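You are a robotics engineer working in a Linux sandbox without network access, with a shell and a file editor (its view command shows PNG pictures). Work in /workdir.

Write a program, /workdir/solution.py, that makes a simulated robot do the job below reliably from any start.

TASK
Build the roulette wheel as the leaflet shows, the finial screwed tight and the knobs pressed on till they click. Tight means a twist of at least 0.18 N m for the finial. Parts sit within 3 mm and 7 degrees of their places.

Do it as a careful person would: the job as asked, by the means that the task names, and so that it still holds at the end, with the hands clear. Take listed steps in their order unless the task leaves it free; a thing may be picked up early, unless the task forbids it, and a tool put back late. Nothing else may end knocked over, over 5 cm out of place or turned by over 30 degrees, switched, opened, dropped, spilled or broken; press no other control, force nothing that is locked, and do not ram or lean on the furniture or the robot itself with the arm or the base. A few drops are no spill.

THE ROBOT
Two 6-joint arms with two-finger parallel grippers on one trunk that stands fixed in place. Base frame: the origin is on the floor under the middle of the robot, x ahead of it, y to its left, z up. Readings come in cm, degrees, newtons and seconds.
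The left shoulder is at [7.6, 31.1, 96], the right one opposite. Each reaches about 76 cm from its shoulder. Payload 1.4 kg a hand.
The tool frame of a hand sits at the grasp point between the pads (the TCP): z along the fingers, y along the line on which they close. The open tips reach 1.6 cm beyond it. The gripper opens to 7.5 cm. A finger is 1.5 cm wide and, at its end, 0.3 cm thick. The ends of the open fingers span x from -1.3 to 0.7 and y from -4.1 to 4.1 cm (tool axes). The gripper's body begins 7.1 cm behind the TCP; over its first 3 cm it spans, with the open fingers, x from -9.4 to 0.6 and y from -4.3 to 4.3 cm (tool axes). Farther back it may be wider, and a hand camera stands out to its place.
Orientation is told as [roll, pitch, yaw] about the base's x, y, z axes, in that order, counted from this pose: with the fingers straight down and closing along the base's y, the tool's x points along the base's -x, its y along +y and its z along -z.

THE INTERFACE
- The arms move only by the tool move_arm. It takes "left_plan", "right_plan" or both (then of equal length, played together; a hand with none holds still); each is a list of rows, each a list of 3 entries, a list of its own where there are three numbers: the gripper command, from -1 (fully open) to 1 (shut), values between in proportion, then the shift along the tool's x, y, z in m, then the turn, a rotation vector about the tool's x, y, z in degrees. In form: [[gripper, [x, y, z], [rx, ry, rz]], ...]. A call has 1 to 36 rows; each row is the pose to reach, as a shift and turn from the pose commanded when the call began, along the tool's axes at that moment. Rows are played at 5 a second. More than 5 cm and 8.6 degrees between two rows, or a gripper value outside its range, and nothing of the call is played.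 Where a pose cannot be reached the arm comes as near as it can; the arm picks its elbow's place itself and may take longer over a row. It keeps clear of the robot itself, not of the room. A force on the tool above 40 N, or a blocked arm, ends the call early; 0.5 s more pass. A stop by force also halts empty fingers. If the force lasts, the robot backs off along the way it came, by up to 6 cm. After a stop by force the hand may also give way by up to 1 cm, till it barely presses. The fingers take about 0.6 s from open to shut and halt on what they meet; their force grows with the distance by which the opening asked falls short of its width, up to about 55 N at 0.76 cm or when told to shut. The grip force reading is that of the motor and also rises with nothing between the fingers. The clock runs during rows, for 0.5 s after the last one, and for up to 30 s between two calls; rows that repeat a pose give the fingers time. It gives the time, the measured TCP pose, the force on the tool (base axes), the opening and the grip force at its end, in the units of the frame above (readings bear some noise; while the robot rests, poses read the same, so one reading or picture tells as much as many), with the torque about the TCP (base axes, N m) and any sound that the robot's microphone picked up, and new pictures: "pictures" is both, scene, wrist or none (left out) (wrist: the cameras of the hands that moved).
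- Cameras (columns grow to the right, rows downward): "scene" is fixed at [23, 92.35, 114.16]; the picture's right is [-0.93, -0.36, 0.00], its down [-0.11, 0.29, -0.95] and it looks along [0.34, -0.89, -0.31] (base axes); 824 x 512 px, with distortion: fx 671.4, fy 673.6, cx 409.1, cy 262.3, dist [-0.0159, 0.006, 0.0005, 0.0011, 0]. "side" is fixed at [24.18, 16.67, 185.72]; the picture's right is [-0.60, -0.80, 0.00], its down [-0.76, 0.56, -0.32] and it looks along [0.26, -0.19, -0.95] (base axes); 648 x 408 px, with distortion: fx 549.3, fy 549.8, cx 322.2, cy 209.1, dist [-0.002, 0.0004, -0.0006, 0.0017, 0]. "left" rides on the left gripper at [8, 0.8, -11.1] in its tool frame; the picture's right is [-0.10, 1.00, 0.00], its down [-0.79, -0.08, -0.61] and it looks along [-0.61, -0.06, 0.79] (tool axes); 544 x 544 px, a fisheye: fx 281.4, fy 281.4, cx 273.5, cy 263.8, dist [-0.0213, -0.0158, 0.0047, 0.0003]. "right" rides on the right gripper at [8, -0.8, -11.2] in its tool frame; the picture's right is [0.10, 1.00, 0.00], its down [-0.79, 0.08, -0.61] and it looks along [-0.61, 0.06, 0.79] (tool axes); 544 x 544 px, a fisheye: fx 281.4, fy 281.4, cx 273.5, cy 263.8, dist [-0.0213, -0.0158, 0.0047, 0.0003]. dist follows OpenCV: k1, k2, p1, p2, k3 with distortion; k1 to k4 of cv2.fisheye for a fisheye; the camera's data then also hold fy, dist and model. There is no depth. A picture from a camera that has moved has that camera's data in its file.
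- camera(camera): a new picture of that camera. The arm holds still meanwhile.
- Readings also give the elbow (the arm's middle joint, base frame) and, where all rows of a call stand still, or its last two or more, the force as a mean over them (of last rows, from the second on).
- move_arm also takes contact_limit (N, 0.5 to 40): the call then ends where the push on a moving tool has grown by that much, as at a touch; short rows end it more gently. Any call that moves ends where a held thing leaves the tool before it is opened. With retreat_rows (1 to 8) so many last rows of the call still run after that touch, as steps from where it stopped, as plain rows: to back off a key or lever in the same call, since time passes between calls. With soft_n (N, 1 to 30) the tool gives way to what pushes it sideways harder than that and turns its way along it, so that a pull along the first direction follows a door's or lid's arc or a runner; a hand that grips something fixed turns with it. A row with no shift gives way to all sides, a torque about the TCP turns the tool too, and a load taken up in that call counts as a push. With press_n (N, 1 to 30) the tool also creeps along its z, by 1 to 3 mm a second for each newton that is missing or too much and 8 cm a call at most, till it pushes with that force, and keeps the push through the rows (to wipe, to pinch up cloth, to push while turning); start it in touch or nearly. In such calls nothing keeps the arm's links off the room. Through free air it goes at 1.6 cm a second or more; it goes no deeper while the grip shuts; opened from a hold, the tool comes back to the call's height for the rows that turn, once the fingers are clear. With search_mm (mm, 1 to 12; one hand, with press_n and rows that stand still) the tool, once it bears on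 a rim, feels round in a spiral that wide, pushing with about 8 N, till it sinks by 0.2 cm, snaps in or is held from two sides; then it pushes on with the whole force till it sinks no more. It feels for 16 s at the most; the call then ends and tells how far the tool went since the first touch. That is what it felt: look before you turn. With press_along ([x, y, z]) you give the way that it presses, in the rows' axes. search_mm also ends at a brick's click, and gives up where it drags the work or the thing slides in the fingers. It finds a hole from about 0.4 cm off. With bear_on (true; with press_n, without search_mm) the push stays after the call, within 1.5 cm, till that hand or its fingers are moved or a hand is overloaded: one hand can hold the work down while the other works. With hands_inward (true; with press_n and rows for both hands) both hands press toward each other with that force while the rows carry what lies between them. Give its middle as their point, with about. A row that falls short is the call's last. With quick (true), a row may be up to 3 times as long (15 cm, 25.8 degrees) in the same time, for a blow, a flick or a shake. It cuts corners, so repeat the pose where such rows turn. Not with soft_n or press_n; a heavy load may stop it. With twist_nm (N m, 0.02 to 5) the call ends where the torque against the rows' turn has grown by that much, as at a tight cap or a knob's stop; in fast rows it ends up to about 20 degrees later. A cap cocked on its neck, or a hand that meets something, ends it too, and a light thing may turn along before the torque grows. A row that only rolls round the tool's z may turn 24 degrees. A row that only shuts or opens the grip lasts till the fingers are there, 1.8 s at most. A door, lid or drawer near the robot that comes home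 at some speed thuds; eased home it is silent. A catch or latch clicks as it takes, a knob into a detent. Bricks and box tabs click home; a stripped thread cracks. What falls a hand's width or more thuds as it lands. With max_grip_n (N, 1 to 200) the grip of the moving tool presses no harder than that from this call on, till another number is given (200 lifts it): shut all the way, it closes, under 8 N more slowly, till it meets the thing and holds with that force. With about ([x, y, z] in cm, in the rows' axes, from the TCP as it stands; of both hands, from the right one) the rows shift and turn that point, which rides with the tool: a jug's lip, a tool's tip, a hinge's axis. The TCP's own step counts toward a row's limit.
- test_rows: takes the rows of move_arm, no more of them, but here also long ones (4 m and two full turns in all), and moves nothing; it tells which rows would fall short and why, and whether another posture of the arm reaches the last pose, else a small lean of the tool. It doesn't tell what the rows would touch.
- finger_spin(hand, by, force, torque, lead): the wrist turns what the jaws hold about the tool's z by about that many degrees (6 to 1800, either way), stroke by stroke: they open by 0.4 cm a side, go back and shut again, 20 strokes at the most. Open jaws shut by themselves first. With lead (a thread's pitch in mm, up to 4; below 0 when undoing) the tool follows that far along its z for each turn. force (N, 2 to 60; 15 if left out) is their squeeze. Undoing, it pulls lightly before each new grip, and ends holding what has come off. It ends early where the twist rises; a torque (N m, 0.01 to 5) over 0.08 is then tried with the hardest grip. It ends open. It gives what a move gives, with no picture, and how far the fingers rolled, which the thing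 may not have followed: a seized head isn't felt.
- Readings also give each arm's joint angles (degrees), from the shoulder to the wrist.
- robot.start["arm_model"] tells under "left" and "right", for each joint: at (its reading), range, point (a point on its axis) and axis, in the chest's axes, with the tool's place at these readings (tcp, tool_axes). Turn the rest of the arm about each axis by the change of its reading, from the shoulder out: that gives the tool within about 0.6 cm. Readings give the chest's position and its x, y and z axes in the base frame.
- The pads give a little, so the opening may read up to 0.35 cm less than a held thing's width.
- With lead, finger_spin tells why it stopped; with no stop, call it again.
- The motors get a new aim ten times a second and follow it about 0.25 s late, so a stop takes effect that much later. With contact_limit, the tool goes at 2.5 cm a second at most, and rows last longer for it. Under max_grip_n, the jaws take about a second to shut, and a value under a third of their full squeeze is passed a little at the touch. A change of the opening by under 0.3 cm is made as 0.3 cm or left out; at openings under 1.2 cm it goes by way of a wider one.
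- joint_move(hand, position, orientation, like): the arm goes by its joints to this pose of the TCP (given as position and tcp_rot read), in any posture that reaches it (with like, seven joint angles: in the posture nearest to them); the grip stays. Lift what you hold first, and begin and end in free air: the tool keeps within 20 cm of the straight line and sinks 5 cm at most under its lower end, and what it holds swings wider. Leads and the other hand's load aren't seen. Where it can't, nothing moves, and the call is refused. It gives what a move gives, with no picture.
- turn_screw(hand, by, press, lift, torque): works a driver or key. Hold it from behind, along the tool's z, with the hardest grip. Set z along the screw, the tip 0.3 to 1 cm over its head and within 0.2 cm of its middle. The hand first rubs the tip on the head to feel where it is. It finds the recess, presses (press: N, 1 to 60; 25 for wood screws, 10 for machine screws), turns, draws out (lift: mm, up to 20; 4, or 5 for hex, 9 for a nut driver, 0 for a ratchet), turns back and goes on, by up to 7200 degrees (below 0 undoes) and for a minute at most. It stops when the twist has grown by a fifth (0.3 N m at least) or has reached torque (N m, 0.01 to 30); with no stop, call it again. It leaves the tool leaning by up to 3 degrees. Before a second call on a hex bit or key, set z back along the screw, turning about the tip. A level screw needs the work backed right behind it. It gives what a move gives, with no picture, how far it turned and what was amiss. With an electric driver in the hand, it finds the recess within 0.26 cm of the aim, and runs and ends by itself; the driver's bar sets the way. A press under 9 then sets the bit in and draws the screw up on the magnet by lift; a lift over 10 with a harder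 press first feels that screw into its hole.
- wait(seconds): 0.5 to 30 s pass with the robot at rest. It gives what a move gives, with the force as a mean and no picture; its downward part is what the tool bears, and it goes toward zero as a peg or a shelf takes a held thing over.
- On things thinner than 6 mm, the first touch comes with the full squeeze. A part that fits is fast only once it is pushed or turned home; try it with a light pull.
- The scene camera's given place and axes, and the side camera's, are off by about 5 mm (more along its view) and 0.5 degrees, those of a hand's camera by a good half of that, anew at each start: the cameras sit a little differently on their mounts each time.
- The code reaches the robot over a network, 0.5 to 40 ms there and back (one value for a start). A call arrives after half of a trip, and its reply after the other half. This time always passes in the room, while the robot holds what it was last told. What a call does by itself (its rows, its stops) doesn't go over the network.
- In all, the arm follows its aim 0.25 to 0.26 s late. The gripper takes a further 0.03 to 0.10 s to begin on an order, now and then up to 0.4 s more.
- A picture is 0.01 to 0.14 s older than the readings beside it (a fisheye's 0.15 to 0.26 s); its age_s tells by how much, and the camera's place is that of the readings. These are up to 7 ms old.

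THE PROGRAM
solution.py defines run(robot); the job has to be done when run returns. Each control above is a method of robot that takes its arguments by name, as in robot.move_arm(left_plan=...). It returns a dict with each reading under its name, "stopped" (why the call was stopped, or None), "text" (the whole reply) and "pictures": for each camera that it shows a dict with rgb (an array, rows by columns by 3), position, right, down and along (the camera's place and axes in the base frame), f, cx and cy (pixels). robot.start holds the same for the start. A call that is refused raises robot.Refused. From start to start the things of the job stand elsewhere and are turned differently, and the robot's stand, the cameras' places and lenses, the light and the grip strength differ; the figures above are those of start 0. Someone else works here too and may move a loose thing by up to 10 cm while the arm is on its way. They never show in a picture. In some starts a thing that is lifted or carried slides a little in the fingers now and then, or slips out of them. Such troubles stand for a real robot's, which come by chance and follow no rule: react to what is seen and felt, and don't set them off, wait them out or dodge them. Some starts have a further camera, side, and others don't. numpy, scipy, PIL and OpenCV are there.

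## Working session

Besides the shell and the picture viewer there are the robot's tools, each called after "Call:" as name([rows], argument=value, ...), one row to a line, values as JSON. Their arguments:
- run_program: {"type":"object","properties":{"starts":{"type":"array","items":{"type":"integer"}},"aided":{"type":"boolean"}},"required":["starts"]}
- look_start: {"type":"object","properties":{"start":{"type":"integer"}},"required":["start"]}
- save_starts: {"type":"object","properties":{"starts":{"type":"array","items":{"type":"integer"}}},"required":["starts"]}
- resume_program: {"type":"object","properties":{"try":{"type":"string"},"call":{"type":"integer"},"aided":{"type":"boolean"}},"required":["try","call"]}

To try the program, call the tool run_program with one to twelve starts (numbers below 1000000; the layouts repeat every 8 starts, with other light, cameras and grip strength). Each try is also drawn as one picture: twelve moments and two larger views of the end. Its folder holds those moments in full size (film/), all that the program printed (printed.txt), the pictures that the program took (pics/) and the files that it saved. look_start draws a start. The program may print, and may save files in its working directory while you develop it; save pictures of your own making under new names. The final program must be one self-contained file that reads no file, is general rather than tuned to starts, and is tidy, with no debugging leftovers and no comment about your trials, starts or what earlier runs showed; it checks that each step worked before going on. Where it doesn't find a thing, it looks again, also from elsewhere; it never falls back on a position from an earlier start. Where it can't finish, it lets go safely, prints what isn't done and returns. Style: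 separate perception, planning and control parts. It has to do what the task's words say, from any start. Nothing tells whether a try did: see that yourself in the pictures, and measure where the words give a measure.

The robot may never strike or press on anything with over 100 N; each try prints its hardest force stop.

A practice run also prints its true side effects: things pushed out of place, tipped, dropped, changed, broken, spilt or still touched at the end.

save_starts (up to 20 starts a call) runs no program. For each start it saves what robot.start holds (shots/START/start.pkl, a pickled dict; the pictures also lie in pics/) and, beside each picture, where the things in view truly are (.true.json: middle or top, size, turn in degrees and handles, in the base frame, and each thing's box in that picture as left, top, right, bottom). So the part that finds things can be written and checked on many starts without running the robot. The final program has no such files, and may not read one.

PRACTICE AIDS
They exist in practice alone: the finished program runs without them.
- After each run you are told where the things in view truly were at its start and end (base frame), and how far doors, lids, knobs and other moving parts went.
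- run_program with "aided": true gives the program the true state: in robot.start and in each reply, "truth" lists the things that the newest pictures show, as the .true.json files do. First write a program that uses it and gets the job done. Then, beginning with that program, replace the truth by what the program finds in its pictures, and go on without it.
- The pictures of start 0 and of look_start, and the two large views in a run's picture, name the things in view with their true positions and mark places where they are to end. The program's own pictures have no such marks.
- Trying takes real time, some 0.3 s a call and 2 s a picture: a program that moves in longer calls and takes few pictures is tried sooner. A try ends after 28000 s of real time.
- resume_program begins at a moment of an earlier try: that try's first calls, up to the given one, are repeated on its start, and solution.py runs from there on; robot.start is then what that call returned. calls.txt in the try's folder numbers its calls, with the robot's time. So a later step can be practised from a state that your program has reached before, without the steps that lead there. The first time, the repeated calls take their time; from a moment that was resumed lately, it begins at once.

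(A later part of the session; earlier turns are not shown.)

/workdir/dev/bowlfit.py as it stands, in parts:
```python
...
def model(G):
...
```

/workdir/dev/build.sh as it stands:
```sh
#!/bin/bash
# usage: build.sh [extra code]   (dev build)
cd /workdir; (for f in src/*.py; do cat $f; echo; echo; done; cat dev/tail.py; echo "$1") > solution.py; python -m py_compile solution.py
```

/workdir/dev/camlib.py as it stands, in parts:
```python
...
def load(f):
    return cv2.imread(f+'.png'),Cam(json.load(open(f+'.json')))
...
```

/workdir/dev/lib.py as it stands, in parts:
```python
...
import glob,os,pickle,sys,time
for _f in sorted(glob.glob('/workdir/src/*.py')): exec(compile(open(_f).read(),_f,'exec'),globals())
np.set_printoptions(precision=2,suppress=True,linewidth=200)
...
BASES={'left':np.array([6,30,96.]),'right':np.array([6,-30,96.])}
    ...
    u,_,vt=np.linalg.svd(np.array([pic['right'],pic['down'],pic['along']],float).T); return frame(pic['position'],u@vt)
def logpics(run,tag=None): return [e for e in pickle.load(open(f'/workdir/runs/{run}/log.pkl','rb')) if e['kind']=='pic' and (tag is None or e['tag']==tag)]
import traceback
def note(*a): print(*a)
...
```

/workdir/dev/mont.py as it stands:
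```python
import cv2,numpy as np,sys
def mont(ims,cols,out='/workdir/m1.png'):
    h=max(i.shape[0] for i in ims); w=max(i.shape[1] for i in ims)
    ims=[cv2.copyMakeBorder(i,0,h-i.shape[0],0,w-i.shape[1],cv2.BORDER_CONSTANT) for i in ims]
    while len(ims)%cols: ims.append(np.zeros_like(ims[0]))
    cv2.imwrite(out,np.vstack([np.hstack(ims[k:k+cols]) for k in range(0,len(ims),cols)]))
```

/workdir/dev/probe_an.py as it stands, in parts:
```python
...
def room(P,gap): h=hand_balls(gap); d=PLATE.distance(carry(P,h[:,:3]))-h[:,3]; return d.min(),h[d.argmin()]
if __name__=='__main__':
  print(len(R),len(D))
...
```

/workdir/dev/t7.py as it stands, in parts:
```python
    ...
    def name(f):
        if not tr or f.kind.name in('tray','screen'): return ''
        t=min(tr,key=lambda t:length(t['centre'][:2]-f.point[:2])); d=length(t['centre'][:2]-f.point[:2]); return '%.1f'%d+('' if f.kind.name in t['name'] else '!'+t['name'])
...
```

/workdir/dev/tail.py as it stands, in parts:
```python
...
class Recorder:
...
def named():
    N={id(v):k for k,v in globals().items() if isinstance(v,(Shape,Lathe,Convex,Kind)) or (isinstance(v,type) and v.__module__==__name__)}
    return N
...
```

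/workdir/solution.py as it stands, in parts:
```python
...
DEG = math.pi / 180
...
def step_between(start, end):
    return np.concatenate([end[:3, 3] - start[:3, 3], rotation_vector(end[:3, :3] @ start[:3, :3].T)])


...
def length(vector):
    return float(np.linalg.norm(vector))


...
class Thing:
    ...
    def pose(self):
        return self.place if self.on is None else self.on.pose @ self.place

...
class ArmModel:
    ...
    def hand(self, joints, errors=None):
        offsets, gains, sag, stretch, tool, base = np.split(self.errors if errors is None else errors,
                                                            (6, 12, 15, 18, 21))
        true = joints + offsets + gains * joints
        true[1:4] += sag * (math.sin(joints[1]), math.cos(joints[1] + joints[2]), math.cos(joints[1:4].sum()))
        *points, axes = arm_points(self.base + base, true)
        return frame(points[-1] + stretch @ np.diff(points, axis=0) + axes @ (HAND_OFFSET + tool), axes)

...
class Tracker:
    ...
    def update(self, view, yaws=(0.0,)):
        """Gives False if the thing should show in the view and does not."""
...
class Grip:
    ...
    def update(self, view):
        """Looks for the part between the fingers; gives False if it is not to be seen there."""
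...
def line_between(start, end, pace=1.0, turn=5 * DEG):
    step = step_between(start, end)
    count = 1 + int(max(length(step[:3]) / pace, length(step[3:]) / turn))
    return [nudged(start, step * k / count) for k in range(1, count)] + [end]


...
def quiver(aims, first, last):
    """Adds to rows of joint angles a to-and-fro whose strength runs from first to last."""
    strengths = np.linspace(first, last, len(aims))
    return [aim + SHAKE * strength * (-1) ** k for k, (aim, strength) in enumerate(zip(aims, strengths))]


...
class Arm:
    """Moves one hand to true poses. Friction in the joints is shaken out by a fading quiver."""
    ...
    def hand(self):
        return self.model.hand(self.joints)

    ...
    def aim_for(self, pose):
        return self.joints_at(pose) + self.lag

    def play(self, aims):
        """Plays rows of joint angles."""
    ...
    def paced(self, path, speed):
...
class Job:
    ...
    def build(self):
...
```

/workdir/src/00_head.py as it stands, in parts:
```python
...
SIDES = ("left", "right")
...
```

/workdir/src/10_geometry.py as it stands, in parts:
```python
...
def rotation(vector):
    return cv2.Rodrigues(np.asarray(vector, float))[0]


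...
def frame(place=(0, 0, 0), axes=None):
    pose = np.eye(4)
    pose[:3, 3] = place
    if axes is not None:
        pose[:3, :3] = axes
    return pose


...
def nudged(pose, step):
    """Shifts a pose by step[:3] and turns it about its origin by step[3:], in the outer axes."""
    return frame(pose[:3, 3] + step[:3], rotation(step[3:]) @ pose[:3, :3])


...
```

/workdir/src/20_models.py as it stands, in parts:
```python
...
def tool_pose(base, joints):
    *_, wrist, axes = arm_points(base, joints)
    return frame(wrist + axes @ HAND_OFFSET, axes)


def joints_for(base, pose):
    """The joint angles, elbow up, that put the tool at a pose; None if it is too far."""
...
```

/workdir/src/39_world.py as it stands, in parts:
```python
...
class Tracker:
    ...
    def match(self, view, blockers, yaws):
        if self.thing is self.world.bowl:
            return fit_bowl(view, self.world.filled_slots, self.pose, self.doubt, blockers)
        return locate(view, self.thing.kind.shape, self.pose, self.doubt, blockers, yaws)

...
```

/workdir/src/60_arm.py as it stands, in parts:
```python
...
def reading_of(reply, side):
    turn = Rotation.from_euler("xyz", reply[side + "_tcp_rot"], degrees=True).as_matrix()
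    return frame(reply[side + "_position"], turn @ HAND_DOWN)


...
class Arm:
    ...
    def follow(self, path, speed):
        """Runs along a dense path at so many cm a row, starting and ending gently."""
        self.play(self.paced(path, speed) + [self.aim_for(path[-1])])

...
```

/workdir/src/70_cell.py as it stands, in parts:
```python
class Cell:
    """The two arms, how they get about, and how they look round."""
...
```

```bash
cd /workdir; for r in 104 105 106; do echo == $r; grep -E "PLAN|glide|confirm" runs/039_start$r/notes.txt | python -c "
import sys,re
for l in sys.stdin:
    l=l.split('] ',1)[1].strip()
    if l.startswith('PLAN'): print(); print(' '.join(l.split()[1:9]),end=': ')
    elif l.startswith('glide'):
        m=re.match(r'glide \w+ \((.*?)\) (\S+) (\S+) \[(.*)\]',l); print('(%s)%.2f'%(m[1].replace(' ',''),float(m[2])+float(m[3])),end=' ')
    else: print('| conf',l.split(' ',2)[2],end='')
"; done; sed -n '/^\[444 559s\] PLAN/,/^\[475 586s\]/p' runs/039_start105/notes.txt | cut -c1-200
```

```text
== 104

deflector right 2.4 lean 25 yaws 90 -2: (0,0)0.81 (0.13,0)-0.02 (0.13,0)-0.05 | conf 0.91 1.00 [ 0.02 -0.03  0.06 -0.52  0.07  0.71]
deflector right 1.8 lean 20 yaws 90 88: (0,0)0.09 (0,0)0.25 | conf 0.93 1.00 [-0.04 -0.01  0.07 -0.12  0.95 -0.3 ]
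deflector right 0.9 lean 15 yaws 90 43: (0,0)-0.05 (0,0)-0.20 | conf 0.92 1.00 [ 0.02 -0.01  0.05  0.39 -0.76 -1.03]
deflector right 5.1 lean 40 yaws 90 99: (0,0)-0.08 (0,0)-0.12 | conf 0.97 1.00 [-0.02  0.    0.06 -0.75  0.51  0.94]
deflector right 5.2 lean 40 yaws 270 9: (0,0)0.22 (0,0)0.11 | conf 0.90 1.00 [-0.01 -0.01  0.1  -0.45  0.56  2.55]
deflector right 0.8 lean 10 yaws 271 54: (0,0)0.00 (0,0)-0.04 | conf 0.89 1.00 [ 0.02  0.    0.07 -0.52 -0.69  0.97]
deflector right 0.8 lean 10 yaws 91 9: (0,0)0.58 (0.13,0)0.71 (-0.13,0)0.19 (-0.13,0)-0.13 | conf 0.95 1.00 [ 0.01 -0.04 -0.01 -1.06 -1.79 -0.44]
deflector right 2.0 lean 20 yaws 89 20: (0,0)0.12 (0,0)0.12 | conf 0.94 1.00 [ 0.01  0.02  0.08 -0.35  0.4   0.26]
bearing left 0.1 lean 10 yaws -3 -28: (0,0)2.38 (0,0)0.63 (0,0)-0.11 | conf 0.91 0.71 [ 0.07 -0.09 -0.05 -0.13 -0.63 -0.  ]
rotor right 2.8 lean 35 yaws 6 39: (0,0)1.62 (0,0)0.40 (0.13,0)1.88 (-0.13,0)1.56 (-0.13,0)0.08 | conf 0.91 0.93 [ 0.07  0.03 -0.08  0.12 -0.26 -0.02]
turret left 0.3 lean 15 yaws -4 -28: (0,0)4.65 (0,0)2.94 (0,0)1.02 (0,0)-0.07 | conf 0.89 0.96 [ 0.1   0.04 -0.   -0.32 -0.21  0.  ]
cross left 2.0 lean 30 yaws 359 -28: (0,0)1.77 (0.13,0)2.36 (-0.13,0)1.80 (0,0.13)1.78 (0,-0.13)1.72 (0,-0.13)0.15 | conf 0.89 0.91 [-0.04 -0.02  0.12  0.43  0.22  0.32]
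finial left 0.4 lean 15 yaws 4 -28: (0,0)0.05 | conf 0.94 1.00 [-0.02  0.01  0.08 -0.33 -0.4   0.  ]
knob left 1.5 lean 10 yaws 10 -32: (0,0)0.21 | conf 0.94 1.00 [ 0.02  0.03  0.1  -0.46 -1.35  0.  ]
knob left 1.6 lean 10 yaws 6 -24: (0,0)-0.01 | conf 0.93 1.00 [ 0.08 -0.05 -0.01 -1.12 -0.15 -0.  ]
knob left 2.2 lean 15 yaws 14 -28: (0,0)0.39 | conf 0.99 1.00 [ 0.01 -0.08  0.04  0.44 -0.65  0.  ]
knob left 6.5 lean 40 yaws 7 14: == 105

deflector right 4.3 lean 40 yaws 313 91: (0,0)0.81 (0.13,0)0.05 (0.13,0)0.03 | conf 0.92 1.00 [ 0.01 -0.01  0.05 -1.32 -0.3   0.47]
deflector right 4.2 lean 40 yaws 313 1: (0,0)0.44 (0.13,0)0.76 (-0.13,0)0.87 (0,0.13)0.77 (0,-0.13)0.45 (0.27,0)0.75 (-0.27,0)0.69 (0,0)0.76 (0.13,0)0.55 (-0.13,0)0.74 (0,0.13)0.65 (0,-0.13)0.73 (0.27,0)0.73 (-0.27,0)0.71 (0,0)0.57 (0.13,0)0.52 (-0.13,0)0.80 (0,0.13)0.71 (0,-0.13)0.69 (0.27,0)0.66 (-0.27,0)0.63 (0,0)0.52 (0.13,0)0.38 (-0.13,0)0.51 (0,0.13)0.25 (0,0.13)-0.07 | conf 0.88 1.00 [ 0.02  0.08 -0.05  0.26  1.69  0.16]
deflector right 4.2 lean 40 yaws 311 0: (0,0)0.43 (0.13,0)0.89 (-0.13,0)0.12 (-0.13,0)0.06 | conf 0.91 1.00 [ 0.03 -0.03  0.17  0.48 -0.84  1.11]
deflector right 0.9 lean 10 yaws 312 -45: (0,0)0.19 (0,0)0.18 | conf 0.92 1.00 [-0.02  0.01  0.11  0.54 -0.22 -0.26]
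deflector right 1.3 lean 20 yaws 313 46: (0,0)0.65 (0.13,0)0.64 (-0.13,0)0.69 (0,0.13)0.13 (0,0.13)-0.21 | conf 0.86 1.00 [ 0.03  0.04  0.02 -0.53  0.47 -0.78]
deflector right 0.8 lean 15 yaws 313 46: (0,0)0.02 (0,0)0.02 | conf 0.91 1.00 [ 0.01  0.01  0.07 -0.24 -0.8   0.98]
deflector right 1.5 lean 20 yaws 313 91: 
deflector right 2.7 lean 25 yaws 314 91: 
deflector right 4.0 lean 35 yaws 314 91: (0,0)0.79 (0.13,0)0.76 (-0.13,0)0.80 (0,0.13)0.79 (0,-0.13)0.75 (0.27,0)0.77 (-0.27,0)0.77 (0,0)0.23 (0,0)-0.04 | conf 0.88 1.00 [-0.02  0.    0.07  1.23 -1.55 -1.02]== 106

deflector right 1.1 lean 10 yaws 258 -93: (0,0)0.14 (0,0)0.11 | conf 0.86 1.00 [ 0.01 -0.01  0.12  0.22 -0.22  0.04]
deflector right 0.8 lean 10 yaws 258 267: (0,0)0.12 (0,0)0.09 | conf 0.97 1.00 [-0.02  0.02  0.13 -0.89  0.8   0.06]
deflector right 0.6 lean 10 yaws 258 43: (0,0)0.07 (0,0)0.05 | conf 0.91 1.00 [ 0.02 -0.02  0.06  0.34 -0.75 -0.36]
deflector right 0.5 lean 10 yaws 258 312: (0,0)0.13 (0,0)0.11 | conf 0.88 1.00 [ 0.    0.    0.04 -0.24 -1.05 -0.56]
deflector right 0.2 lean 10 yaws 258 43: (0,0)0.21 (0,0)-0.01 | conf 0.91 1.00 [ 0.01 -0.03  0.1  -0.25 -0.01 -0.07]
deflector right 0.3 lean 10 yaws 258 -48: (0,0)0.06 (0,0)0.05 | conf 0.90 1.00 [-0.01  0.01  0.1   0.83  0.17 -0.41]
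deflector right 0.2 lean 10 yaws 258 -3: (0,0)0.80 (0.13,0)0.07 (0.13,0)0.05 | conf 0.96 1.00 [ 0.01 -0.03  0.01  0.38  0.27  0.23]
deflector right 0.3 lean 10 yaws 258 357: (0,0)0.24 (0,0)0.22 | conf 0.89 1.00 [ 0.   -0.02  0.07 -0.63  0.7  -0.01]
bearing right 5.2 lean -10 yaws 1 -3: 
bearing right 5.2 lean -10 yaws 1 -3: 
bearing right 5.2 lean -10 yaws 1 -3: 
bearing right 5.2 lean -10 yaws 1 -3: 
bearing right 5.2 lean -10 yaws 1 -3: 
bearing right 5.2 lean -10 yaws 1 -3: [444 559s] PLAN deflector right 1.5 lean 20 yaws 313 91 [ 59.44 -22.28] [46.75 -6.34 77.34]
[449 564s] see tray 0.99 0.95 [-0.12 -0.    0.01 -0.14  0.35  0.34]
[449 564s] see deflector 0.92 1.00 [-0.03  0.03  0.04 -0.04  0.02  0.16]
[453 567s] see deflector 0.57 1.00 [ 0.08  0.12 -0.01  0.06  0.06  0.02]
[453 567s] TROUBLE the deflector is not to be found look:2073 <approach:2104 <take:2108 <fetch:2455 <advance:2441
[457 571s] PLAN deflector right 2.7 lean 25 yaws 314 91 [ 62.46 -25.58] [46.75 -6.34 77.34]
[461 574s] see tray 0.99 0.70 [-0.   -0.05 -0.06 -0.17  0.21 -0.07]
[461 574s] see deflector 0.91 1.00 [-0.05  0.06  0.03 -0.04  0.05  0.77]
[465 578s] see deflector 0.86 1.00 [-0.06 -0.07  0.02  0.13  0.21 -0.3 ]
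[469 582s] see deflector 0.91 1.00 [ 0.02 -0.   -0.02 -0.07  0.08  0.22]
[470 582s] closed deflector 0.00 [ 1.24 -0.17  3.32]
[471 583s] TROUBLE the deflector is not to be found take:2114 <fetch:2455 <advance:2441 <build:2423
[475 586s] PLAN deflector right 4.0 lean 35 yaws 314 91 [ 65.54 -28.97] [46.75 -6.34 77.34]
```

```bash
cd /workdir/dev; cat > rp.py <<'E'
"""offline replay helper: J=replay(run,ck) -> job with a Replay robot, using that run's solution.py"""
import sys,os,pickle,glob,time,traceback
import numpy as np
def boot(run,src=False):
    G={'__name__':'__main__'}
    if src: code=''.join(open(f).read()+'\n\n' for f in sorted(glob.glob('/workdir/src/*.py')))+open('/workdir/dev/tail.py').read()
    else: code=open(f'/workdir/runs/{run}/solution.py').read() if os.path.exists(f'/workdir/runs/{run}/solution.py') else open('/workdir/solution.py').read()
    exec(compile(code,'sol','exec'),G); return G
def log_of(run):
    f=open(f'/workdir/runs/{run}/log.pkl','rb'); first=pickle.load(f); L=[]
    while True:
        try: L.append(pickle.load(f))
        except Exception: return first,L
class End(Exception): pass
class Rep:
    class Refused(Exception): pass
    def __init__(s,run,at=0,stop=10**9): s.start,s.log=log_of(run); s.i=at; s.stop=stop
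    def __getattr__(s,name):
        if name.startswith('_'): raise AttributeError(name)
        def call(**kw):
            if s.i>=min(len(s.log),s.stop) or s.log[s.i][0]!=name: raise End((s.i,name))
            s.i+=1; return s.log[s.i-1][2]
        return call
def replay(run,ck,stop=10**9,src=False,base=0):
    G=boot(run,src); r=Rep(run,ck-base,stop-base); G['note']=lambda *a:print('[%d]'%(r.i+base),*[('%.2f'%x if isinstance(x,float) else x) for x in a]); G['mark']=lambda j:0
    job=G['restore'](f'/workdir/runs/{run}/ck_{ck}.pkl',r); job.MOST_SETBACKS=99
    return G,job,r
E
ls ../runs/039_start105 | head -50 | tr '\n' ' '; cat > a1.py <<'E'
from rp import *
G,job,r=replay('039_start105',444,476); globals().update({k:v for k,v in G.items() if k[:2]!='__'})
def settle(self,pose,within=0.05):
    for _ in range(3):
        aim = self.aim_for(pose)
        self.play(self.paced(line_between(self.hand, pose), 1.5) + quiver([aim] * 10, 1.0, 0.0))
        self.lag = aim - self.joints
        print('   settle',within,step_between(pose,self.hand)/np.repeat([1,DEG],3),self.lag/DEG,self.link.reply[self.side+'_force'])
        if length(self.hand[:3, 3] - pose[:3, 3]) < within: break
Arm.settle=settle
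try: job.build()
except End as e: print(e)
E
python a1.py
```

```text
calls.txt ck_107.pkl ck_163.pkl ck_209.pkl ck_255.pkl ck_288.pkl ck_331.pkl ck_364.pkl ck_410.pkl ck_444.pkl ck_453.pkl ck_471.pkl ck_536.pkl ck_554.pkl ck_71.pkl film film.png log.pkl notes.txt pics printed.txt solution.py [444] PLAN deflector right 1.5 lean 20 yaws 313 91 [ 59.44 -22.28] [46.75 -6.34 77.34]
   settle 0.3 [ 0.18  0.07  0.48  0.18 -0.31 -0.02] [-0.09 -0.4   1.9  -1.3  -0.09 -0.17] [-11.4, -2.0, -0.5]
   settle 0.3 [-0.22  0.04 -0.27 -0.02  0.25  0.06] [-0.16  0.22  0.09 -0.36 -0.11 -0.18] [-2.1, -0.7, -0.6]
   settle 0.3 [ 0.29  0.01  0.56  0.06 -0.65 -0.05] [-0.13 -0.02  1.75 -1.15 -0.07 -0.19] [3.7, 0.7, 1.0]
[449] see tray 0.99 0.95 [-0.12 -0.    0.01 -0.14  0.35  0.34]
[449] see deflector 0.92 1.00 [-0.03  0.03  0.04 -0.04  0.02  0.16]
   settle 0.05 [-0.24 -0.09 -0.65 -0.07  0.55 -0.02] [-0.07 -0.29  0.86 -0.52 -0.1  -0.15] [-4.8, -0.9, -0.8]
   settle 0.05 [-0.34  0.02 -0.52 -0.03  0.35  0.06] [-0.14  0.2  -1.27  0.77 -0.13 -0.18] [-4.3, -1.1, -0.4]
   settle 0.05 [ 0.2   0.06  0.41 -0.16 -0.14  0.07] [-0.22 -0.3   0.64 -0.53  0.05 -0.16] [1.8, 0.1, -0.3]
[453] see deflector 0.57 1.00 [ 0.08  0.12 -0.01  0.06  0.06  0.02]
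[453] TROUBLE the deflector is not to be found look:2073 <approach:2104 <take:2108 <fetch:2455 <advance:2441
   settle 0.3 [ 0.08 -0.07  0.47  0.24 -0.53  0.08] [-0.09  0.69 -0.29  0.04 -0.14  0.04] [-5.8, -1.0, -0.6]
   settle 0.3 [-0.16  0.05 -0.52 -0.17  0.6  -0.16] [-0.19  0.04 -0.14 -0.16 -0.03 -0.22] [-4.4, -0.5, -0.2]
   settle 0.3 [ 0.21 -0.16  0.58 -0.03 -0.52  0.11] [-0.02  0.07  1.04 -0.78  0.03  0.1 ] [-6.8, -0.9, -0.5]
[457] PLAN deflector right 2.7 lean 25 yaws 314 91 [ 62.46 -25.58] [46.75 -6.34 77.34]
   settle 0.3 [ 0.03  0.16 -0.29  0.12 -0.03 -0.09] [-0.15 -0.24  1.02 -0.48 -0.03 -0.16] [-3.5, -0.2, -0.6]
   settle 0.3 [-0.12 -0.01 -0.18 -0.05  0.49  0.05] [-0.15 -1.07  2.37 -1.48 -0.04 -0.11] [-2.0, -1.4, -0.1]
[461] see tray 0.99 0.70 [-0.   -0.05 -0.06 -0.17  0.21 -0.07]
[461] see deflector 0.91 1.00 [-0.05  0.06  0.03 -0.04  0.05  0.77]
   settle 0.05 [-0.25  0.01 -0.26 -0.03  0.2   0.18] [-0.19  0.04 -0.43  0.06 -0.08  0.04] [-0.9, -0.1, -0.7]
   settle 0.05 [-0.15  0.04 -0.45 -0.19  0.54 -0.09] [-0.29 -0.73  0.16 -0.38  0.09 -0.13] [7.1, 1.3, -0.6]
   settle 0.05 [ 0.13 -0.14  0.3   0.11 -0.6  -0.26] [-0.13  0.19 -1.08  0.52  0.08 -0.24] [2.3, 0.4, -0.6]
[465] see deflector 0.86 1.00 [-0.06 -0.07  0.02  0.13  0.21 -0.3 ]
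   settle 0.05 [ 0.17  0.15  0.3   0.11 -0.11  0.26] [-0.22 -0.47  0.91 -0.64 -0.06 -0.1 ] [2.7, 1.0, -0.7]
   settle 0.05 [-0.11 -0.15 -0.38 -0.04  0.24 -0.22] [-0.09 -0.59  0.34 -0.22 -0.02 -0.18] [9.4, 2.0, -0.8]
   settle 0.05 [ 0.25 -0.03  0.71  0.07 -0.38  0.05] [-0.02 -0.81  2.33 -1.57 -0.08 -0.07] [2.9, 0.1, 0.1]
[469] see deflector 0.91 1.00 [ 0.02 -0.   -0.02 -0.07  0.08  0.22]
[470] closed deflector 0.00 [ 1.24 -0.17  3.32]
[471] TROUBLE the deflector is not to be found take:2114 <fetch:2455 <advance:2441 <build:2423
   settle 0.3 [-0.17  0.08 -0.83 -0.03  0.6   0.03] [-0.11 -1.16  1.25 -0.76 -0.11 -0.15] [7.7, 0.8, -2.0]
   settle 0.3 [-0.11  0.03 -0.37 -0.18  0.46 -0.07] [-0.21 -1.96  2.11 -1.33  0.05 -0.27] [8.8, 1.3, -1.4]
   settle 0.3 [ 0.42 -0.07  1.5   0.18 -1.57  0.04] [-0.08 -0.67  2.64 -1.53  0.02 -0.1 ] [-6.4, -0.3, 0.1]
[475] PLAN deflector right 4.0 lean 35 yaws 314 91 [ 65.54 -28.97] [46.75 -6.34 77.34]
(476, 'move_arm')
```

```bash
cd /workdir/dev; cat > a2.py <<'E'
from rp import *
import re
exec(open('lib.py').read())
for run in ['039_start104','039_start105','039_start106']:
    start,L=log_of(run); aim={s:reading_of(start,s) for s in SIDES}; t=0; out=[]
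    for i,(n,kw,rep) in enumerate(L):
        if n!='move_arm': continue
        s='left' if 'left_plan' in kw else 'right'; rows=kw[s+'_plan']
        P=[aim[s]@frame(np.array(r[1])*100,rotation(np.array(r[2])*DEG)) for r in rows]; aim[s]=P[-1]
        J=[joints_for(BASES[s],p) for p in P]
        dt=rep['time']-t; t=rep['time']
        if len(rows)>=12 and all(j is not None for j in J):
            d=np.diff(np.array(J)[-10:,2]); 
            if (d[1:]*d[:-1]<0).all():
                q=joints_for(BASES[s],reading_of(rep,s)); out.append((i,s[0],len(rows),dt-0.2*len(rows),(J[-1]-q)/DEG,q/DEG))
    print(run,len(out))
    for s in 'lr':
        A=np.array([o[4] for o in out if o[1]==s])
        if len(A)>3: print(s,len(A),'mean',A.mean(0),'diff sd',np.diff(A,axis=0).std(0)/1.41, 'mad',np.median(abs(np.diff(A,axis=0)),axis=0))
    if '105' in run:
        for o in out[::3]: print(o[0],o[1],o[2],'%.1f'%o[3],o[4],o[5].round())
E
python a2.py
```

```text
039_start104 441
l 212 mean [-0.05 -0.1  -0.15 -0.06  0.06 -0.12] diff sd [0.06 0.2  0.34 0.26 0.08 0.09] mad [0.05 0.14 0.23 0.21 0.07 0.09]
r 229 mean [-0.04 -0.35 -0.04 -0.26  0.03 -0.08] diff sd [0.05 0.24 0.39 0.35 0.1  0.11] mad [0.04 0.2  0.27 0.26 0.09 0.11]
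039_start105 350
l 11 mean [ 0.03 -0.2   0.08 -0.1  -0.   -0.02] diff sd [0.1  0.33 0.44 0.27 0.1  0.14] mad [0.14 0.28 0.36 0.27 0.11 0.1 ]
r 339 mean [-0.11 -0.13  0.17 -0.28  0.01 -0.06] diff sd [0.07 0.45 0.88 0.53 0.11 0.1 ] mad [0.07 0.31 0.38 0.3  0.1  0.08]
3 l 12 0.5 [ 0.13 -0.12 -0.    0.12  0.   -0.07] [40. 18. -6. 75. -0.  0.]
12 l 12 0.7 [ 0.09 -0.21  0.29 -0.42 -0.06  0.11] [-38.  34. -30.  75.   2. -10.]
22 r 12 0.7 [ 0.12 -0.44  0.49 -0.45 -0.01  0.02] [ -5.  31. -30.  74.   0.  -0.]
31 r 12 0.7 [-0.03 -0.33  0.51 -0.25  0.12 -0.02] [43. 18. -2. 74. -0. 40.]
41 l 12 0.8 [ 0.07 -1.04  1.32 -0.78  0.05 -0.03] [-24.  50. -44.  73.  -4.  21.]
50 l 12 0.7 [-0.02 -0.08 -0.14  0.14 -0.02 -0.09] [-25.  16.   7.  67.  -2. -59.]
60 r 12 0.8 [-0.07 -0.15  0.01 -0.18 -0.18  0.06] [ 49.  40. -19.  43. -33.  52.]
69 r 12 0.7 [ 0.03  0.08 -0.71  0.25 -0.17  0.12] [ 20.  44. -45.  62.  18. -29.]
75 r 14 0.7 [ 0.09 -0.08 -0.2  -0.03 -0.17  0.12] [  3.  57. -22.  26. -31.  47.]
79 r 12 0.5 [ 0.09 -0.43  0.57 -0.43 -0.16  0.14] [  3.  59. -22.  24. -31.  47.]
86 r 12 0.5 [-0.03 -1.7   4.28 -2.26  0.09 -0.03] [ 42.  75. -73.  57.  28. -37.]
90 r 12 0.5 [ 0.04 -0.47  0.54 -0.83 -0.14  0.15] [ 43.  72. -58.  46.  28. -37.]
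94 r 12 0.6 [-0.09 -0.23  0.42 -0.57 -0.03  0.03] [ 42.  71. -54.  43.  29. -36.]
98 r 12 0.5 [ 0.04  0.07 -0.32 -0.1   0.05  0.07] [ 42.  70. -54.  43.  29. -36.]
101 r 13 0.5 [-0.09 -0.33  0.37  0.26 -0.13 -0.02] [ 43.  71. -52.  40.  29. -36.]
110 r 14 0.7 [-0.1  -0.08 -0.17 -0.17 -0.08 -0.18] [  8.  51. -11.  23. -33.  52.]
114 r 12 0.6 [ 0.05 -0.35  0.13 -0.14 -0.06 -0.  ] [  8.  53. -10.  21. -33.  52.]
119 r 13 0.5 [ 0.01 -0.42  0.03 -0.38  0.02  0.07] [  8.  51. -12.  25. -33.  52.]
125 r 12 0.6 [-0.06 -0.18  0.91 -0.95 -0.22 -0.13] [ 38.  68. -48.  36. -25.  34.]
129 r 12 0.5 [-0.06 -0.42  0.56 -0.53 -0.14  0.04] [ 38.  67. -46.  34. -25.  34.]
133 r 12 0.6 [ 0.06 -0.04 -0.53  0.25  0.01  0.02] [ 38.  68. -46.  33. -25.  34.]
136 r 13 0.5 [ 0.01  0.25 -0.14  0.06 -0.09  0.04] [ 38.  68. -46.  32. -25.  34.]
140 r 12 0.5 [ 0.   -0.73  0.07 -0.19 -0.04  0.07] [ 39.  67. -46.  34. -25.  34.]
144 r 12 0.6 [-0.12  0.64 -0.68  0.13  0.09 -0.02] [ 39.  67. -45.  33. -25.  34.]
148 r 12 0.5 [-0.09  0.11 -0.92  0.79  0.13  0.11] [ 39.  67. -45.  33. -25.  34.]
151 r 13 0.5 [-0.11  0.4   0.49  0.2   0.11 -0.1 ] [ 38.  68. -45.  31. -25.  34.]
155 r 12 0.6 [-0.21  0.26 -0.59 -0.24 -0.09 -0.05] [ 38.  68. -47.  34. -25.  34.]
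159 r 12 0.5 [-0.09 -0.34 -0.3  -0.15 -0.07  0.09] [ 39.  66. -44.  33. -25.  34.]
164 r 14 0.5 [-0.14 -0.04 -0.36  0.24 -0.04 -0.26] [ 38.  65. -48.  37. -25.  34.]
168 r 12 0.5 [-0.08  0.11 -0.12 -0.49 -0.   -0.11] [53. 37.  4.  8. -6.  9.]
172 r 12 0.5 [-0.17 -0.28  0.14 -0.27  0.19 -0.05] [53. 40.  6.  1. -7.  9.]
176 r 12 0.5 [-0.07 -0.15  0.21 -0.58 -0.21  0.05] [53. 40.  7.  0. -6.  9.]
180 r 12 0.6 [-0.23 -0.03  0.29 -0.23  0.17 -0.15] [54. 40.  6.  1. -7.  9.]
184 r 12 0.5 [-0.16 -0.02 -0.3  -0.27  0.12 -0.05] [54. 40.  8. -0. -7.  9.]
187 r 13 0.5 [-0.03  0.7  -0.04 -0.21 -0.12 -0.05] [53. 41.  8. -2. -7.  9.]
191 r 12 0.6 [-0.14 -0.18 -0.3  -0.17  0.01 -0.09] [54. 40.  8.  0. -7.  9.]
195 r 12 0.5 [-0.22 -0.25  0.09 -0.19  0.05 -0.13] [53. 40.  7.  0. -7.  9.]
199 r 12 0.5 [-0.18 -0.12 -0.23 -0.33  0.07 -0.02] [53. 41.  7.  1. -7.  9.]
202 r 13 0.6 [ 0.04  0.75 -0.17 -0.03 -0.05  0.01] [53. 41.  7. -2. -7.  9.]
206 r 12 0.5 [-0.15  0.    0.45 -0.47 -0.01 -0.1 ] [54. 39.  8.  0. -7.  9.]
211 r 12 0.5 [-0.14 -0.34 -0.47  0.11  0.08 -0.1 ] [54. 36.  6.  4. -7.  9.]
216 r 13 1.0 [-0.13 -0.05  0.27 -0.58  0.03 -0.03] [53. 40.  6.  2. -6.  9.]
220 r 12 0.9 [-0.22 -0.28  0.19 -0.43  0.19 -0.12] [53. 41.  6.  2. -7.  9.]
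223 r 13 0.6 [-0.2   0.4  -0.12  0.44 -0.01 -0.12] [54. 41.  7. -1. -6.  9.]
227 r 12 0.5 [-0.03 -0.13 -0.16 -0.29 -0.03 -0.02] [53. 41.  6.  2. -6.  9.]
231 r 12 0.6 [-0.26 -0.14 -0.12 -0.27  0.01 -0.1 ] [54. 40.  7.  1. -6.  9.]
235 r 12 0.5 [-0.14 -0.16  0.41 -0.72  0.05 -0.05] [53. 40.  6.  2. -6.  9.]
238 r 13 0.5 [ 0.03  0.52 -0.26 -0.1  -0.16 -0.09] [53. 41.  7. -1. -6.  9.]
242 r 12 0.6 [-0.14  0.11 -0.05 -0.51 -0.03 -0.08] [53. 40.  7.  2. -6.  9.]
246 r 12 0.5 [-0.26 -0.36  0.26 -0.29  0.03 -0.08] [53. 41.  5.  2. -6.  9.]
250 r 12 0.6 [-0.16  0.15 -0.27 -0.31 -0.06 -0.14] [53. 40.  8.  1. -6.  9.]
253 r 13 0.6 [-0.09  0.17  0.5  -0.09  0.07 -0.13] [53. 41.  7. -2. -6.  9.]
260 r 13 0.8 [-0.2   0.01 -0.05 -0.18  0.03 -0.07] [  8.  51. -10.  24. -34.  53.]
264 r 12 0.6 [-0.1  -0.33 -0.25  0.08 -0.15  0.09] [  8.  51. -10.  23. -34.  53.]
268 r 12 0.5 [-0.21 -0.13 -0.34 -0.18  0.08 -0.22] [  8.  51. -11.  23. -34.  53.]
272 r 12 0.6 [-0.12  0.06 -0.57 -0.04  0.   -0.11] [  8.  51. -10.  24. -34.  53.]
275 r 13 0.6 [-0.18  0.63 -0.4  -0.43 -0.03 -0.25] [  8.  51.  -9.  22. -34.  53.]
279 r 12 0.5 [-0.16 -0.19  0.06 -0.28 -0.04 -0.09] [  8.  51. -11.  24. -34.  53.]
285 r 12 0.5 [-0.1  -0.11 -0.51  0.17  0.07 -0.08] [  8.  51. -10.  24. -34.  53.]
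290 r 12 0.5 [-0.   -0.13  0.2  -0.34  0.04  0.1 ] [  8.  48. -13.  29. -34.  53.]
294 r 12 0.5 [-0.01  0.21 -0.44  0.25  0.04  0.08] [  8.  51. -10.  23. -34.  53.]
298 r 12 0.5 [-0.05 -0.31  0.14 -0.16  0.19  0.12] [  8.  53. -11.  22. -34.  53.]
306 r 13 0.9 [-0.08 -0.85  0.1   0.05 -0.01 -0.14] [ 38.  66. -42.  30. -25.  35.]
310 r 12 0.9 [-0.09  0.28 -0.26  0.07  0.16  0.07] [ 38.  66. -41.  29. -25.  34.]
313 r 13 0.6 [-0.11  0.18  0.11  0.1   0.11 -0.03] [ 38.  66. -41.  27. -24.  34.]
317 r 12 0.5 [-0.18  0.1  -0.86  0.19  0.15 -0.07] [ 38.  66. -43.  30. -25.  34.]
321 r 12 0.6 [ 0.04  0.02  0.17 -0.06 -0.03  0.08] [ 38.  66. -41.  29. -24.  34.]
327 r 13 0.6 [-0.15 -0.61 -0.01 -0.05  0.19 -0.01] [ 38.  66. -41.  29. -25.  34.]
332 r 12 0.6 [-0.16 -0.32 -0.27  0.11  0.05 -0.12] [  3.  61. -42.  65.  -9.  55.]
336 r 14 0.7 [-0.03 -0.15  0.11 -0.39  0.12 -0.03] [  4.  63. -38.  59.  -9.  54.]
340 r 12 0.7 [-0.15 -0.28 -0.03 -0.26  0.16 -0.14] [  4.  64. -37.  57.  -9.  55.]
345 r 13 0.6 [-0.05  0.1  -0.49  0.08  0.1   0.01] [  4.  62. -38.  59.  -9.  55.]
351 r 13 0.9 [-0.15 -0.15 -0.1  -0.17 -0.02 -0.06] [ 37.  40.  -1.  48. -11.  85.]
355 r 12 0.8 [-0.1   0.1  -0.13 -0.32 -0.19  0.11] [ 37.  39.  -0.  47. -11.  85.]
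358 r 13 0.5 [-0.15  0.47 -0.07 -0.42 -0.06  0.05] [ 37.  40.   1.  44. -11.  85.]
367 r 14 0.7 [-0.25 -0.17  0.35 -0.45  0.09 -0.16] [ 11.  49. -13.  42. -18.  61.]
371 r 13 0.7 [-0.26 -0.01 -0.24 -0.21  0.2  -0.12] [ 11.  50. -11.  40. -18.  61.]
376 r 13 0.5 [-0.15 -0.17  0.03 -0.26  0.14 -0.17] [ 11.  48. -12.  43. -18.  61.]
382 r 13 0.9 [-0.25  0.18 -0.05 -0.28  0.14 -0.2 ] [ 29.  61. -41.  48.   4. -14.]
386 r 12 0.9 [-0.07 -0.   -0.31  0.14 -0.02 -0.13] [ 28.  63. -43.  50.   3. -13.]
389 r 13 0.5 [-0.05  1.   -0.23 -0.15  0.21 -0.03] [ 28.  62. -41.  47.   3. -13.]
393 r 12 0.5 [-0.11  0.07  0.57 -0.76  0.04  0.01] [ 28.  64. -45.  51.   3. -13.]
397 r 12 0.5 [-0.02  0.02 -0.43 -0.16 -0.03  0.08] [ 28.  63. -43.  49.   3. -13.]
401 r 12 0.5 [-0.11 -0.29  0.32 -0.37  0.23 -0.08] [ 29.  63. -45.  50.   3. -12.]
404 r 13 0.5 [-0.13  0.05  0.16  0.45  0.03 -0.03] [ 29.  63. -42.  46.   3. -12.]
412 r 12 0.6 [-0.13 -0.29  0.6  -0.45 -0.   -0.23] [ 12.  62. -47.  66. -14.  63.]
416 r 12 0.5 [-0.12 -0.28  0.1  -0.18 -0.04  0.  ] [ 12.  63. -40.  58. -14.  62.]
420 r 12 0.5 [-0.17  0.15 -0.22 -0.12  0.09  0.03] [ 13.  63. -37.  55. -14.  62.]
425 r 12 0.5 [-0.18 -0.09 -0.3  -0.21  0.02 -0.25] [ 12.  63. -41.  59. -14.  63.]
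431 r 12 0.5 [-0.25 -0.79  1.33 -0.64  0.01 -0.08] [ 52.  63. -47.  56.  -2.  10.]
435 r 12 0.5 [-0.08 -0.22  0.83 -0.63 -0.19 -0.14] [ 52.  65. -52.  59.  -2.  10.]
441 r 13 0.5 [-0.19  0.16  0.03 -0.05 -0.02 -0.11] [ 52.  64. -49.  58.  -3.  10.]
446 r 12 0.6 [-0.16  0.22  0.09 -0.36 -0.11 -0.18] [ 10.  66. -54.  65. -18.  58.]
450 r 12 0.5 [-0.14  0.2  -1.28  0.77 -0.13 -0.18] [ 10.  66. -45.  56. -18.  58.]
455 r 12 0.6 [-0.19  0.04 -0.14 -0.16 -0.03 -0.22] [ 10.  68. -58.  68. -18.  58.]
459 r 12 0.5 [-0.15 -1.09  2.41 -1.5  -0.04 -0.11] [  7.  75. -66.  65. -21.  54.]
463 r 12 0.5 [-0.13  0.19 -1.08  0.53  0.08 -0.24] [  7.  72. -57.  58. -21.  54.]
467 r 12 0.6 [-0.02 -0.82  2.34 -1.58 -0.08 -0.07] [  7.  73. -58.  57. -21.  54.]
474 r 12 0.6 [-0.08 -0.69  2.67 -1.54  0.02 -0.1 ] [  7.  72. -66.  65. -21.  54.]
478 r 12 0.6 [-0.27 -0.78  1.86 -1.38  0.06 -0.18] [  6.  73. -64.  57. -28.  50.]
482 r 12 0.5 [-0.25 -1.23  2.46 -1.81  0.11 -0.29] [  6.  75. -58.  50. -28.  50.]
486 r 12 0.6 [-0.16  0.2  -0.97  0.6   0.23 -0.01] [  6.  75. -55.  46. -28.  51.]
491 r 13 0.5 [-0.17 -0.9   1.76 -0.97 -0.09  0.02] [  6.  76. -65.  54. -28.  51.]
497 r 13 0.8 [-0.15 -0.35  0.12 -0.11  0.06 -0.19] [ 22.  42.  -3.  36.  32. -61.]
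501 r 12 0.9 [-0.01 -0.38  0.23 -0.15  0.02 -0.  ] [ 22.  42.  -3.  35.  31. -62.]
504 r 13 0.5 [-0.18  0.56  0.59 -0.62  0.03  0.07] [ 22.  43.  -3.  34.  31. -62.]
508 r 12 0.6 [-0.15 -0.15 -0.09 -0.11  0.2   0.04] [ 22.  42.  -3.  35.  31. -62.]
512 r 12 0.5 [-0.24 -0.25 -0.23 -0.03  0.11 -0.16] [ 22.  42.  -2.  35.  31. -62.]
516 r 12 0.5 [-0.19 -0.36 -0.05  0.09  0.08 -0.08] [ 22.  42.  -2.  35.  31. -62.]
519 r 13 0.6 [-0.09  0.46  0.79 -0.75 -0.02 -0.19] [ 22.  42.  -1.  33.  31. -62.]
523 r 12 0.5 [-0.24 -0.21  0.4  -0.41  0.07 -0.13] [ 22.  43.  -4.  36.  31. -62.]
527 r 12 0.6 [-0.29 -0.39  0.19 -0.33  0.18 -0.14] [ 22.  43.  -4.  36.  31. -62.]
531 r 12 0.5 [-0.17 -0.04 -0.19  0.06  0.24 -0.27] [ 22.  42.  -3.  35.  31. -62.]
534 r 13 0.5 [-0.07  0.86  0.37 -0.78 -0.11 -0.27] [ 22.  43.  -2.  34.  31. -62.]
541 r 13 0.9 [-0.31 -0.29  0.51 -0.82  0.   -0.05] [ 56.  35.  10.  23. -29.  52.]
545 r 12 0.9 [-0.07 -0.42  0.08 -0.13 -0.01  0.04] [ 56.  35.  10.  22. -29.  53.]
548 r 13 0.5 [-0.08  0.2   0.15 -0.15  0.22 -0.03] [ 56.  36.  11.  19. -30.  53.]
039_start106 210
l 21 mean [-0.03 -0.09 -0.08 -0.05  0.03 -0.  ] diff sd [0.12 0.19 0.31 0.2  0.07 0.11] mad [0.14 0.2  0.42 0.25 0.09 0.08]
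r 189 mean [-1.35  2.02  6.27 -7.92 -0.69 -2.46] diff sd [1.35 2.22 3.04 2.3  0.35 1.33] mad [0.11 0.16 0.24 0.25 0.09 0.14]
```

```bash
cd /workdir; cat > dev/e1.py <<'E'
def run(robot):
    r=Recorder(robot); pickle.dump(robot.start,open('log.pkl','wb')); cell=Cell(r); arm=cell.arms[1]; rng=np.random.default_rng(1)
    def alt(v,n,p=1): return [np.array(v)*DEG*s**p*(-1)**k for k,s in enumerate(np.linspace(1,0,n))]
    def slow(v,n,ph=(0,0,0,0,0,0)): return [np.array(v)*DEG*s*np.cos(k*math.pi/2+np.array(ph)*math.pi/2) for k,s in enumerate(np.linspace(1,0,n))]
    S=[.6,1.7,-1.5,.9,.6,.5]
    D={'A':alt(S,10),'B':alt(S,20),'C':alt([.6,2.6,-3.4,1.8,.6,.5],10),'D':slow([.4,1.1,-1.1,.7,.4,.4],17),'E':alt([.6,1.2,0.8,-1.5,.6,.5],10),'F':alt([.6,2.5,-2.2,1.3,.6,.5],14),'N':[np.zeros(6)]*3}
    res={}
    for q in [(7,60,-58,62,-21,54),(10,52,-46,60,-18,58),(20,48,-30,36,-25,34),(10,25,0,50,-7,9)]:
        q=np.array(q)*DEG; arm.lag=np.zeros(6)
        arm.follow(line_between(arm.hand,tool_pose(arm.model.base,q)),3)
        for name,d in D.items():
            E=[];J=[]
            for k in range(6):
                off=tool_pose(arm.model.base,q); off=nudged(off,np.r_[rng.uniform(-1.2,.3),rng.uniform(-1,1),rng.uniform(-1.5,1.5),0,0,0])
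                o=joints_for(arm.model.base,off); o=q if o is None else o
                arm.play([o,o,o,(o+q)/2,q]+[q+x for x in d])
                E.append(step_between(tool_pose(arm.model.base,q),arm.hand)/np.repeat([1,DEG],3)); J.append((arm.joints-q)/DEG)
            note(np.round(q/DEG),name,'mean',np.mean(E,0)[:3],'sd',np.std(E,0)[:3],'J',np.mean(J,0),np.std(J,0))
    note('END')
E
dev/build.sh "$(cat dev/e1.py)"
```

```text
(no output)
```

Call:
run_program(starts=[105,104])

```text
start 105: the program ran to its end; ended at 671 s after 172 calls; force stops 0; side effects: none; picture: runs/040_start105/film.png
truly, at the start (base frame, cm): roulette bowl middle [47.4, 4.2, 76.8], turned -45.0 degrees; ball bearing middle [17.7, 12.0, 74.5], turned -66.0 degrees; roulette rotor middle [71.6, -11.0, 79.0], turned -41.0 degrees; turret middle [27.6, 14.7, 75.7], turned -43.0 degrees; handle cross middle [33.5, 22.9, 74.7], turned -23.0 degrees; ball deflector middle [53.6, -22.8, 76.0], turned -48.0 degrees; ball deflector middle [56.7, -26.2, 76.0], turned -48.0 degrees; ball deflector middle [59.8, -29.6, 76.0], turned -48.0 degrees; ball deflector middle [62.8, -33.0, 76.0], turned -48.0 degrees; ball deflector middle [57.3, -19.4, 76.0], turned -48.0 degrees; ball deflector middle [60.4, -22.9, 76.0], turned -48.0 degrees; ball deflector middle [63.5, -26.3, 76.0], turned -48.0 degrees; ball deflector middle [66.6, -29.7, 76.0], turned -48.0 degrees; finial middle [23.7, 7.0, 75.7], turned -18.0 degrees; handle knob middle [17.4, 20.2, 74.9], turned -43.0 degrees; handle knob middle [20.9, 18.1, 74.9], turned -16.0 degrees
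truly, at the end (base frame, cm): roulette bowl middle [47.4, 4.2, 76.8], turned -45.0 degrees; ball bearing middle [17.7, 12.0, 74.5], turned -66.0 degrees; roulette rotor middle [71.6, -11.0, 79.0], turned -41.0 degrees; turret middle [27.6, 14.7, 75.7], turned -43.0 degrees; handle cross middle [33.5, 22.9, 74.7], turned -23.0 degrees; ball deflector middle [53.6, -22.8, 76.0], turned -48.0 degrees; ball deflector middle [56.7, -26.2, 76.0], turned -48.0 degrees; ball deflector middle [59.8, -29.6, 76.0], turned -48.0 degrees; ball deflector middle [62.8, -33.0, 76.0], turned -48.0 degrees; ball deflector middle [57.3, -19.4, 76.0], turned -48.0 degrees; ball deflector middle [60.4, -22.9, 76.0], turned -48.0 degrees; ball deflector middle [63.5, -26.3, 76.0], turned -48.0 degrees; ball deflector middle [66.6, -29.7, 76.0], turned -48.0 degrees; finial middle [23.7, 7.0, 75.7], turned -18.0 degrees; handle knob middle [17.4, 20.2, 74.9], turned -43.0 degrees; handle knob middle [20.9, 18.1, 74.9], turned -16.0 degrees

start 104: the program ran to its end; ended at 669 s after 172 calls; force stops 0; side effects: none; picture: runs/040_start104/film.png
truly, at the start (base frame, cm): roulette bowl middle [59.9, 4.3, 76.8], turned -91.0 degrees; ball bearing middle [49.1, 28.5, 74.5], turned -85.0 degrees; roulette rotor middle [67.3, -22.5, 79.0], turned -92.0 degrees; turret middle [42.5, 28.5, 75.7], turned -119.0 degrees; handle cross middle [65.0, 27.5, 74.7], turned -45.0 degrees; ball deflector middle [48.8, -19.2, 76.0], turned -89.0 degrees; ball deflector middle [48.9, -23.8, 76.0], turned -89.0 degrees; ball deflector middle [48.9, -28.4, 76.0], turned -89.0 degrees; ball deflector middle [49.0, -33.0, 76.0], turned -89.0 degrees; ball deflector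 middle [53.8, -19.2, 76.0], turned -89.0 degrees; ball deflector middle [53.9, -23.8, 76.0], turned -89.0 degrees; ball deflector middle [53.9, -28.4, 76.0], turned -89.0 degrees; ball deflector middle [54.0, -33.0, 76.0], turned -89.0 degrees; finial middle [46.6, 34.2, 75.7], turned -92.0 degrees; handle knob middle [55.1, 36.3, 74.9], turned -79.0 degrees; handle knob middle [56.8, 44.1, 74.9], turned -95.0 degrees
truly, at the end (base frame, cm): roulette bowl middle [59.9, 4.3, 76.8], turned -91.0 degrees; ball bearing middle [49.1, 28.5, 74.5], turned -85.0 degrees; roulette rotor middle [67.3, -22.5, 79.0], turned -92.0 degrees; turret middle [42.5, 28.5, 75.7], turned -119.0 degrees; handle cross middle [65.0, 27.5, 74.7], turned -45.0 degrees; ball deflector middle [48.8, -19.2, 76.0], turned -89.0 degrees; ball deflector middle [48.9, -23.8, 76.0], turned -89.0 degrees; ball deflector middle [48.9, -28.4, 76.0], turned -89.0 degrees; ball deflector middle [49.0, -33.0, 76.0], turned -89.0 degrees; ball deflector middle [53.8, -19.2, 76.0], turned -89.0 degrees; ball deflector middle [53.9, -23.8, 76.0], turned -89.0 degrees; ball deflector middle [53.9, -28.4, 76.0], turned -89.0 degrees; ball deflector middle [54.0, -33.0, 76.0], turned -89.0 degrees; finial middle [46.6, 34.2, 75.7], turned -92.0 degrees; handle knob middle [55.1, 36.3, 74.9], turned -79.0 degrees; handle knob middle [56.8, 44.1, 74.9], turned -95.0 degrees
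```

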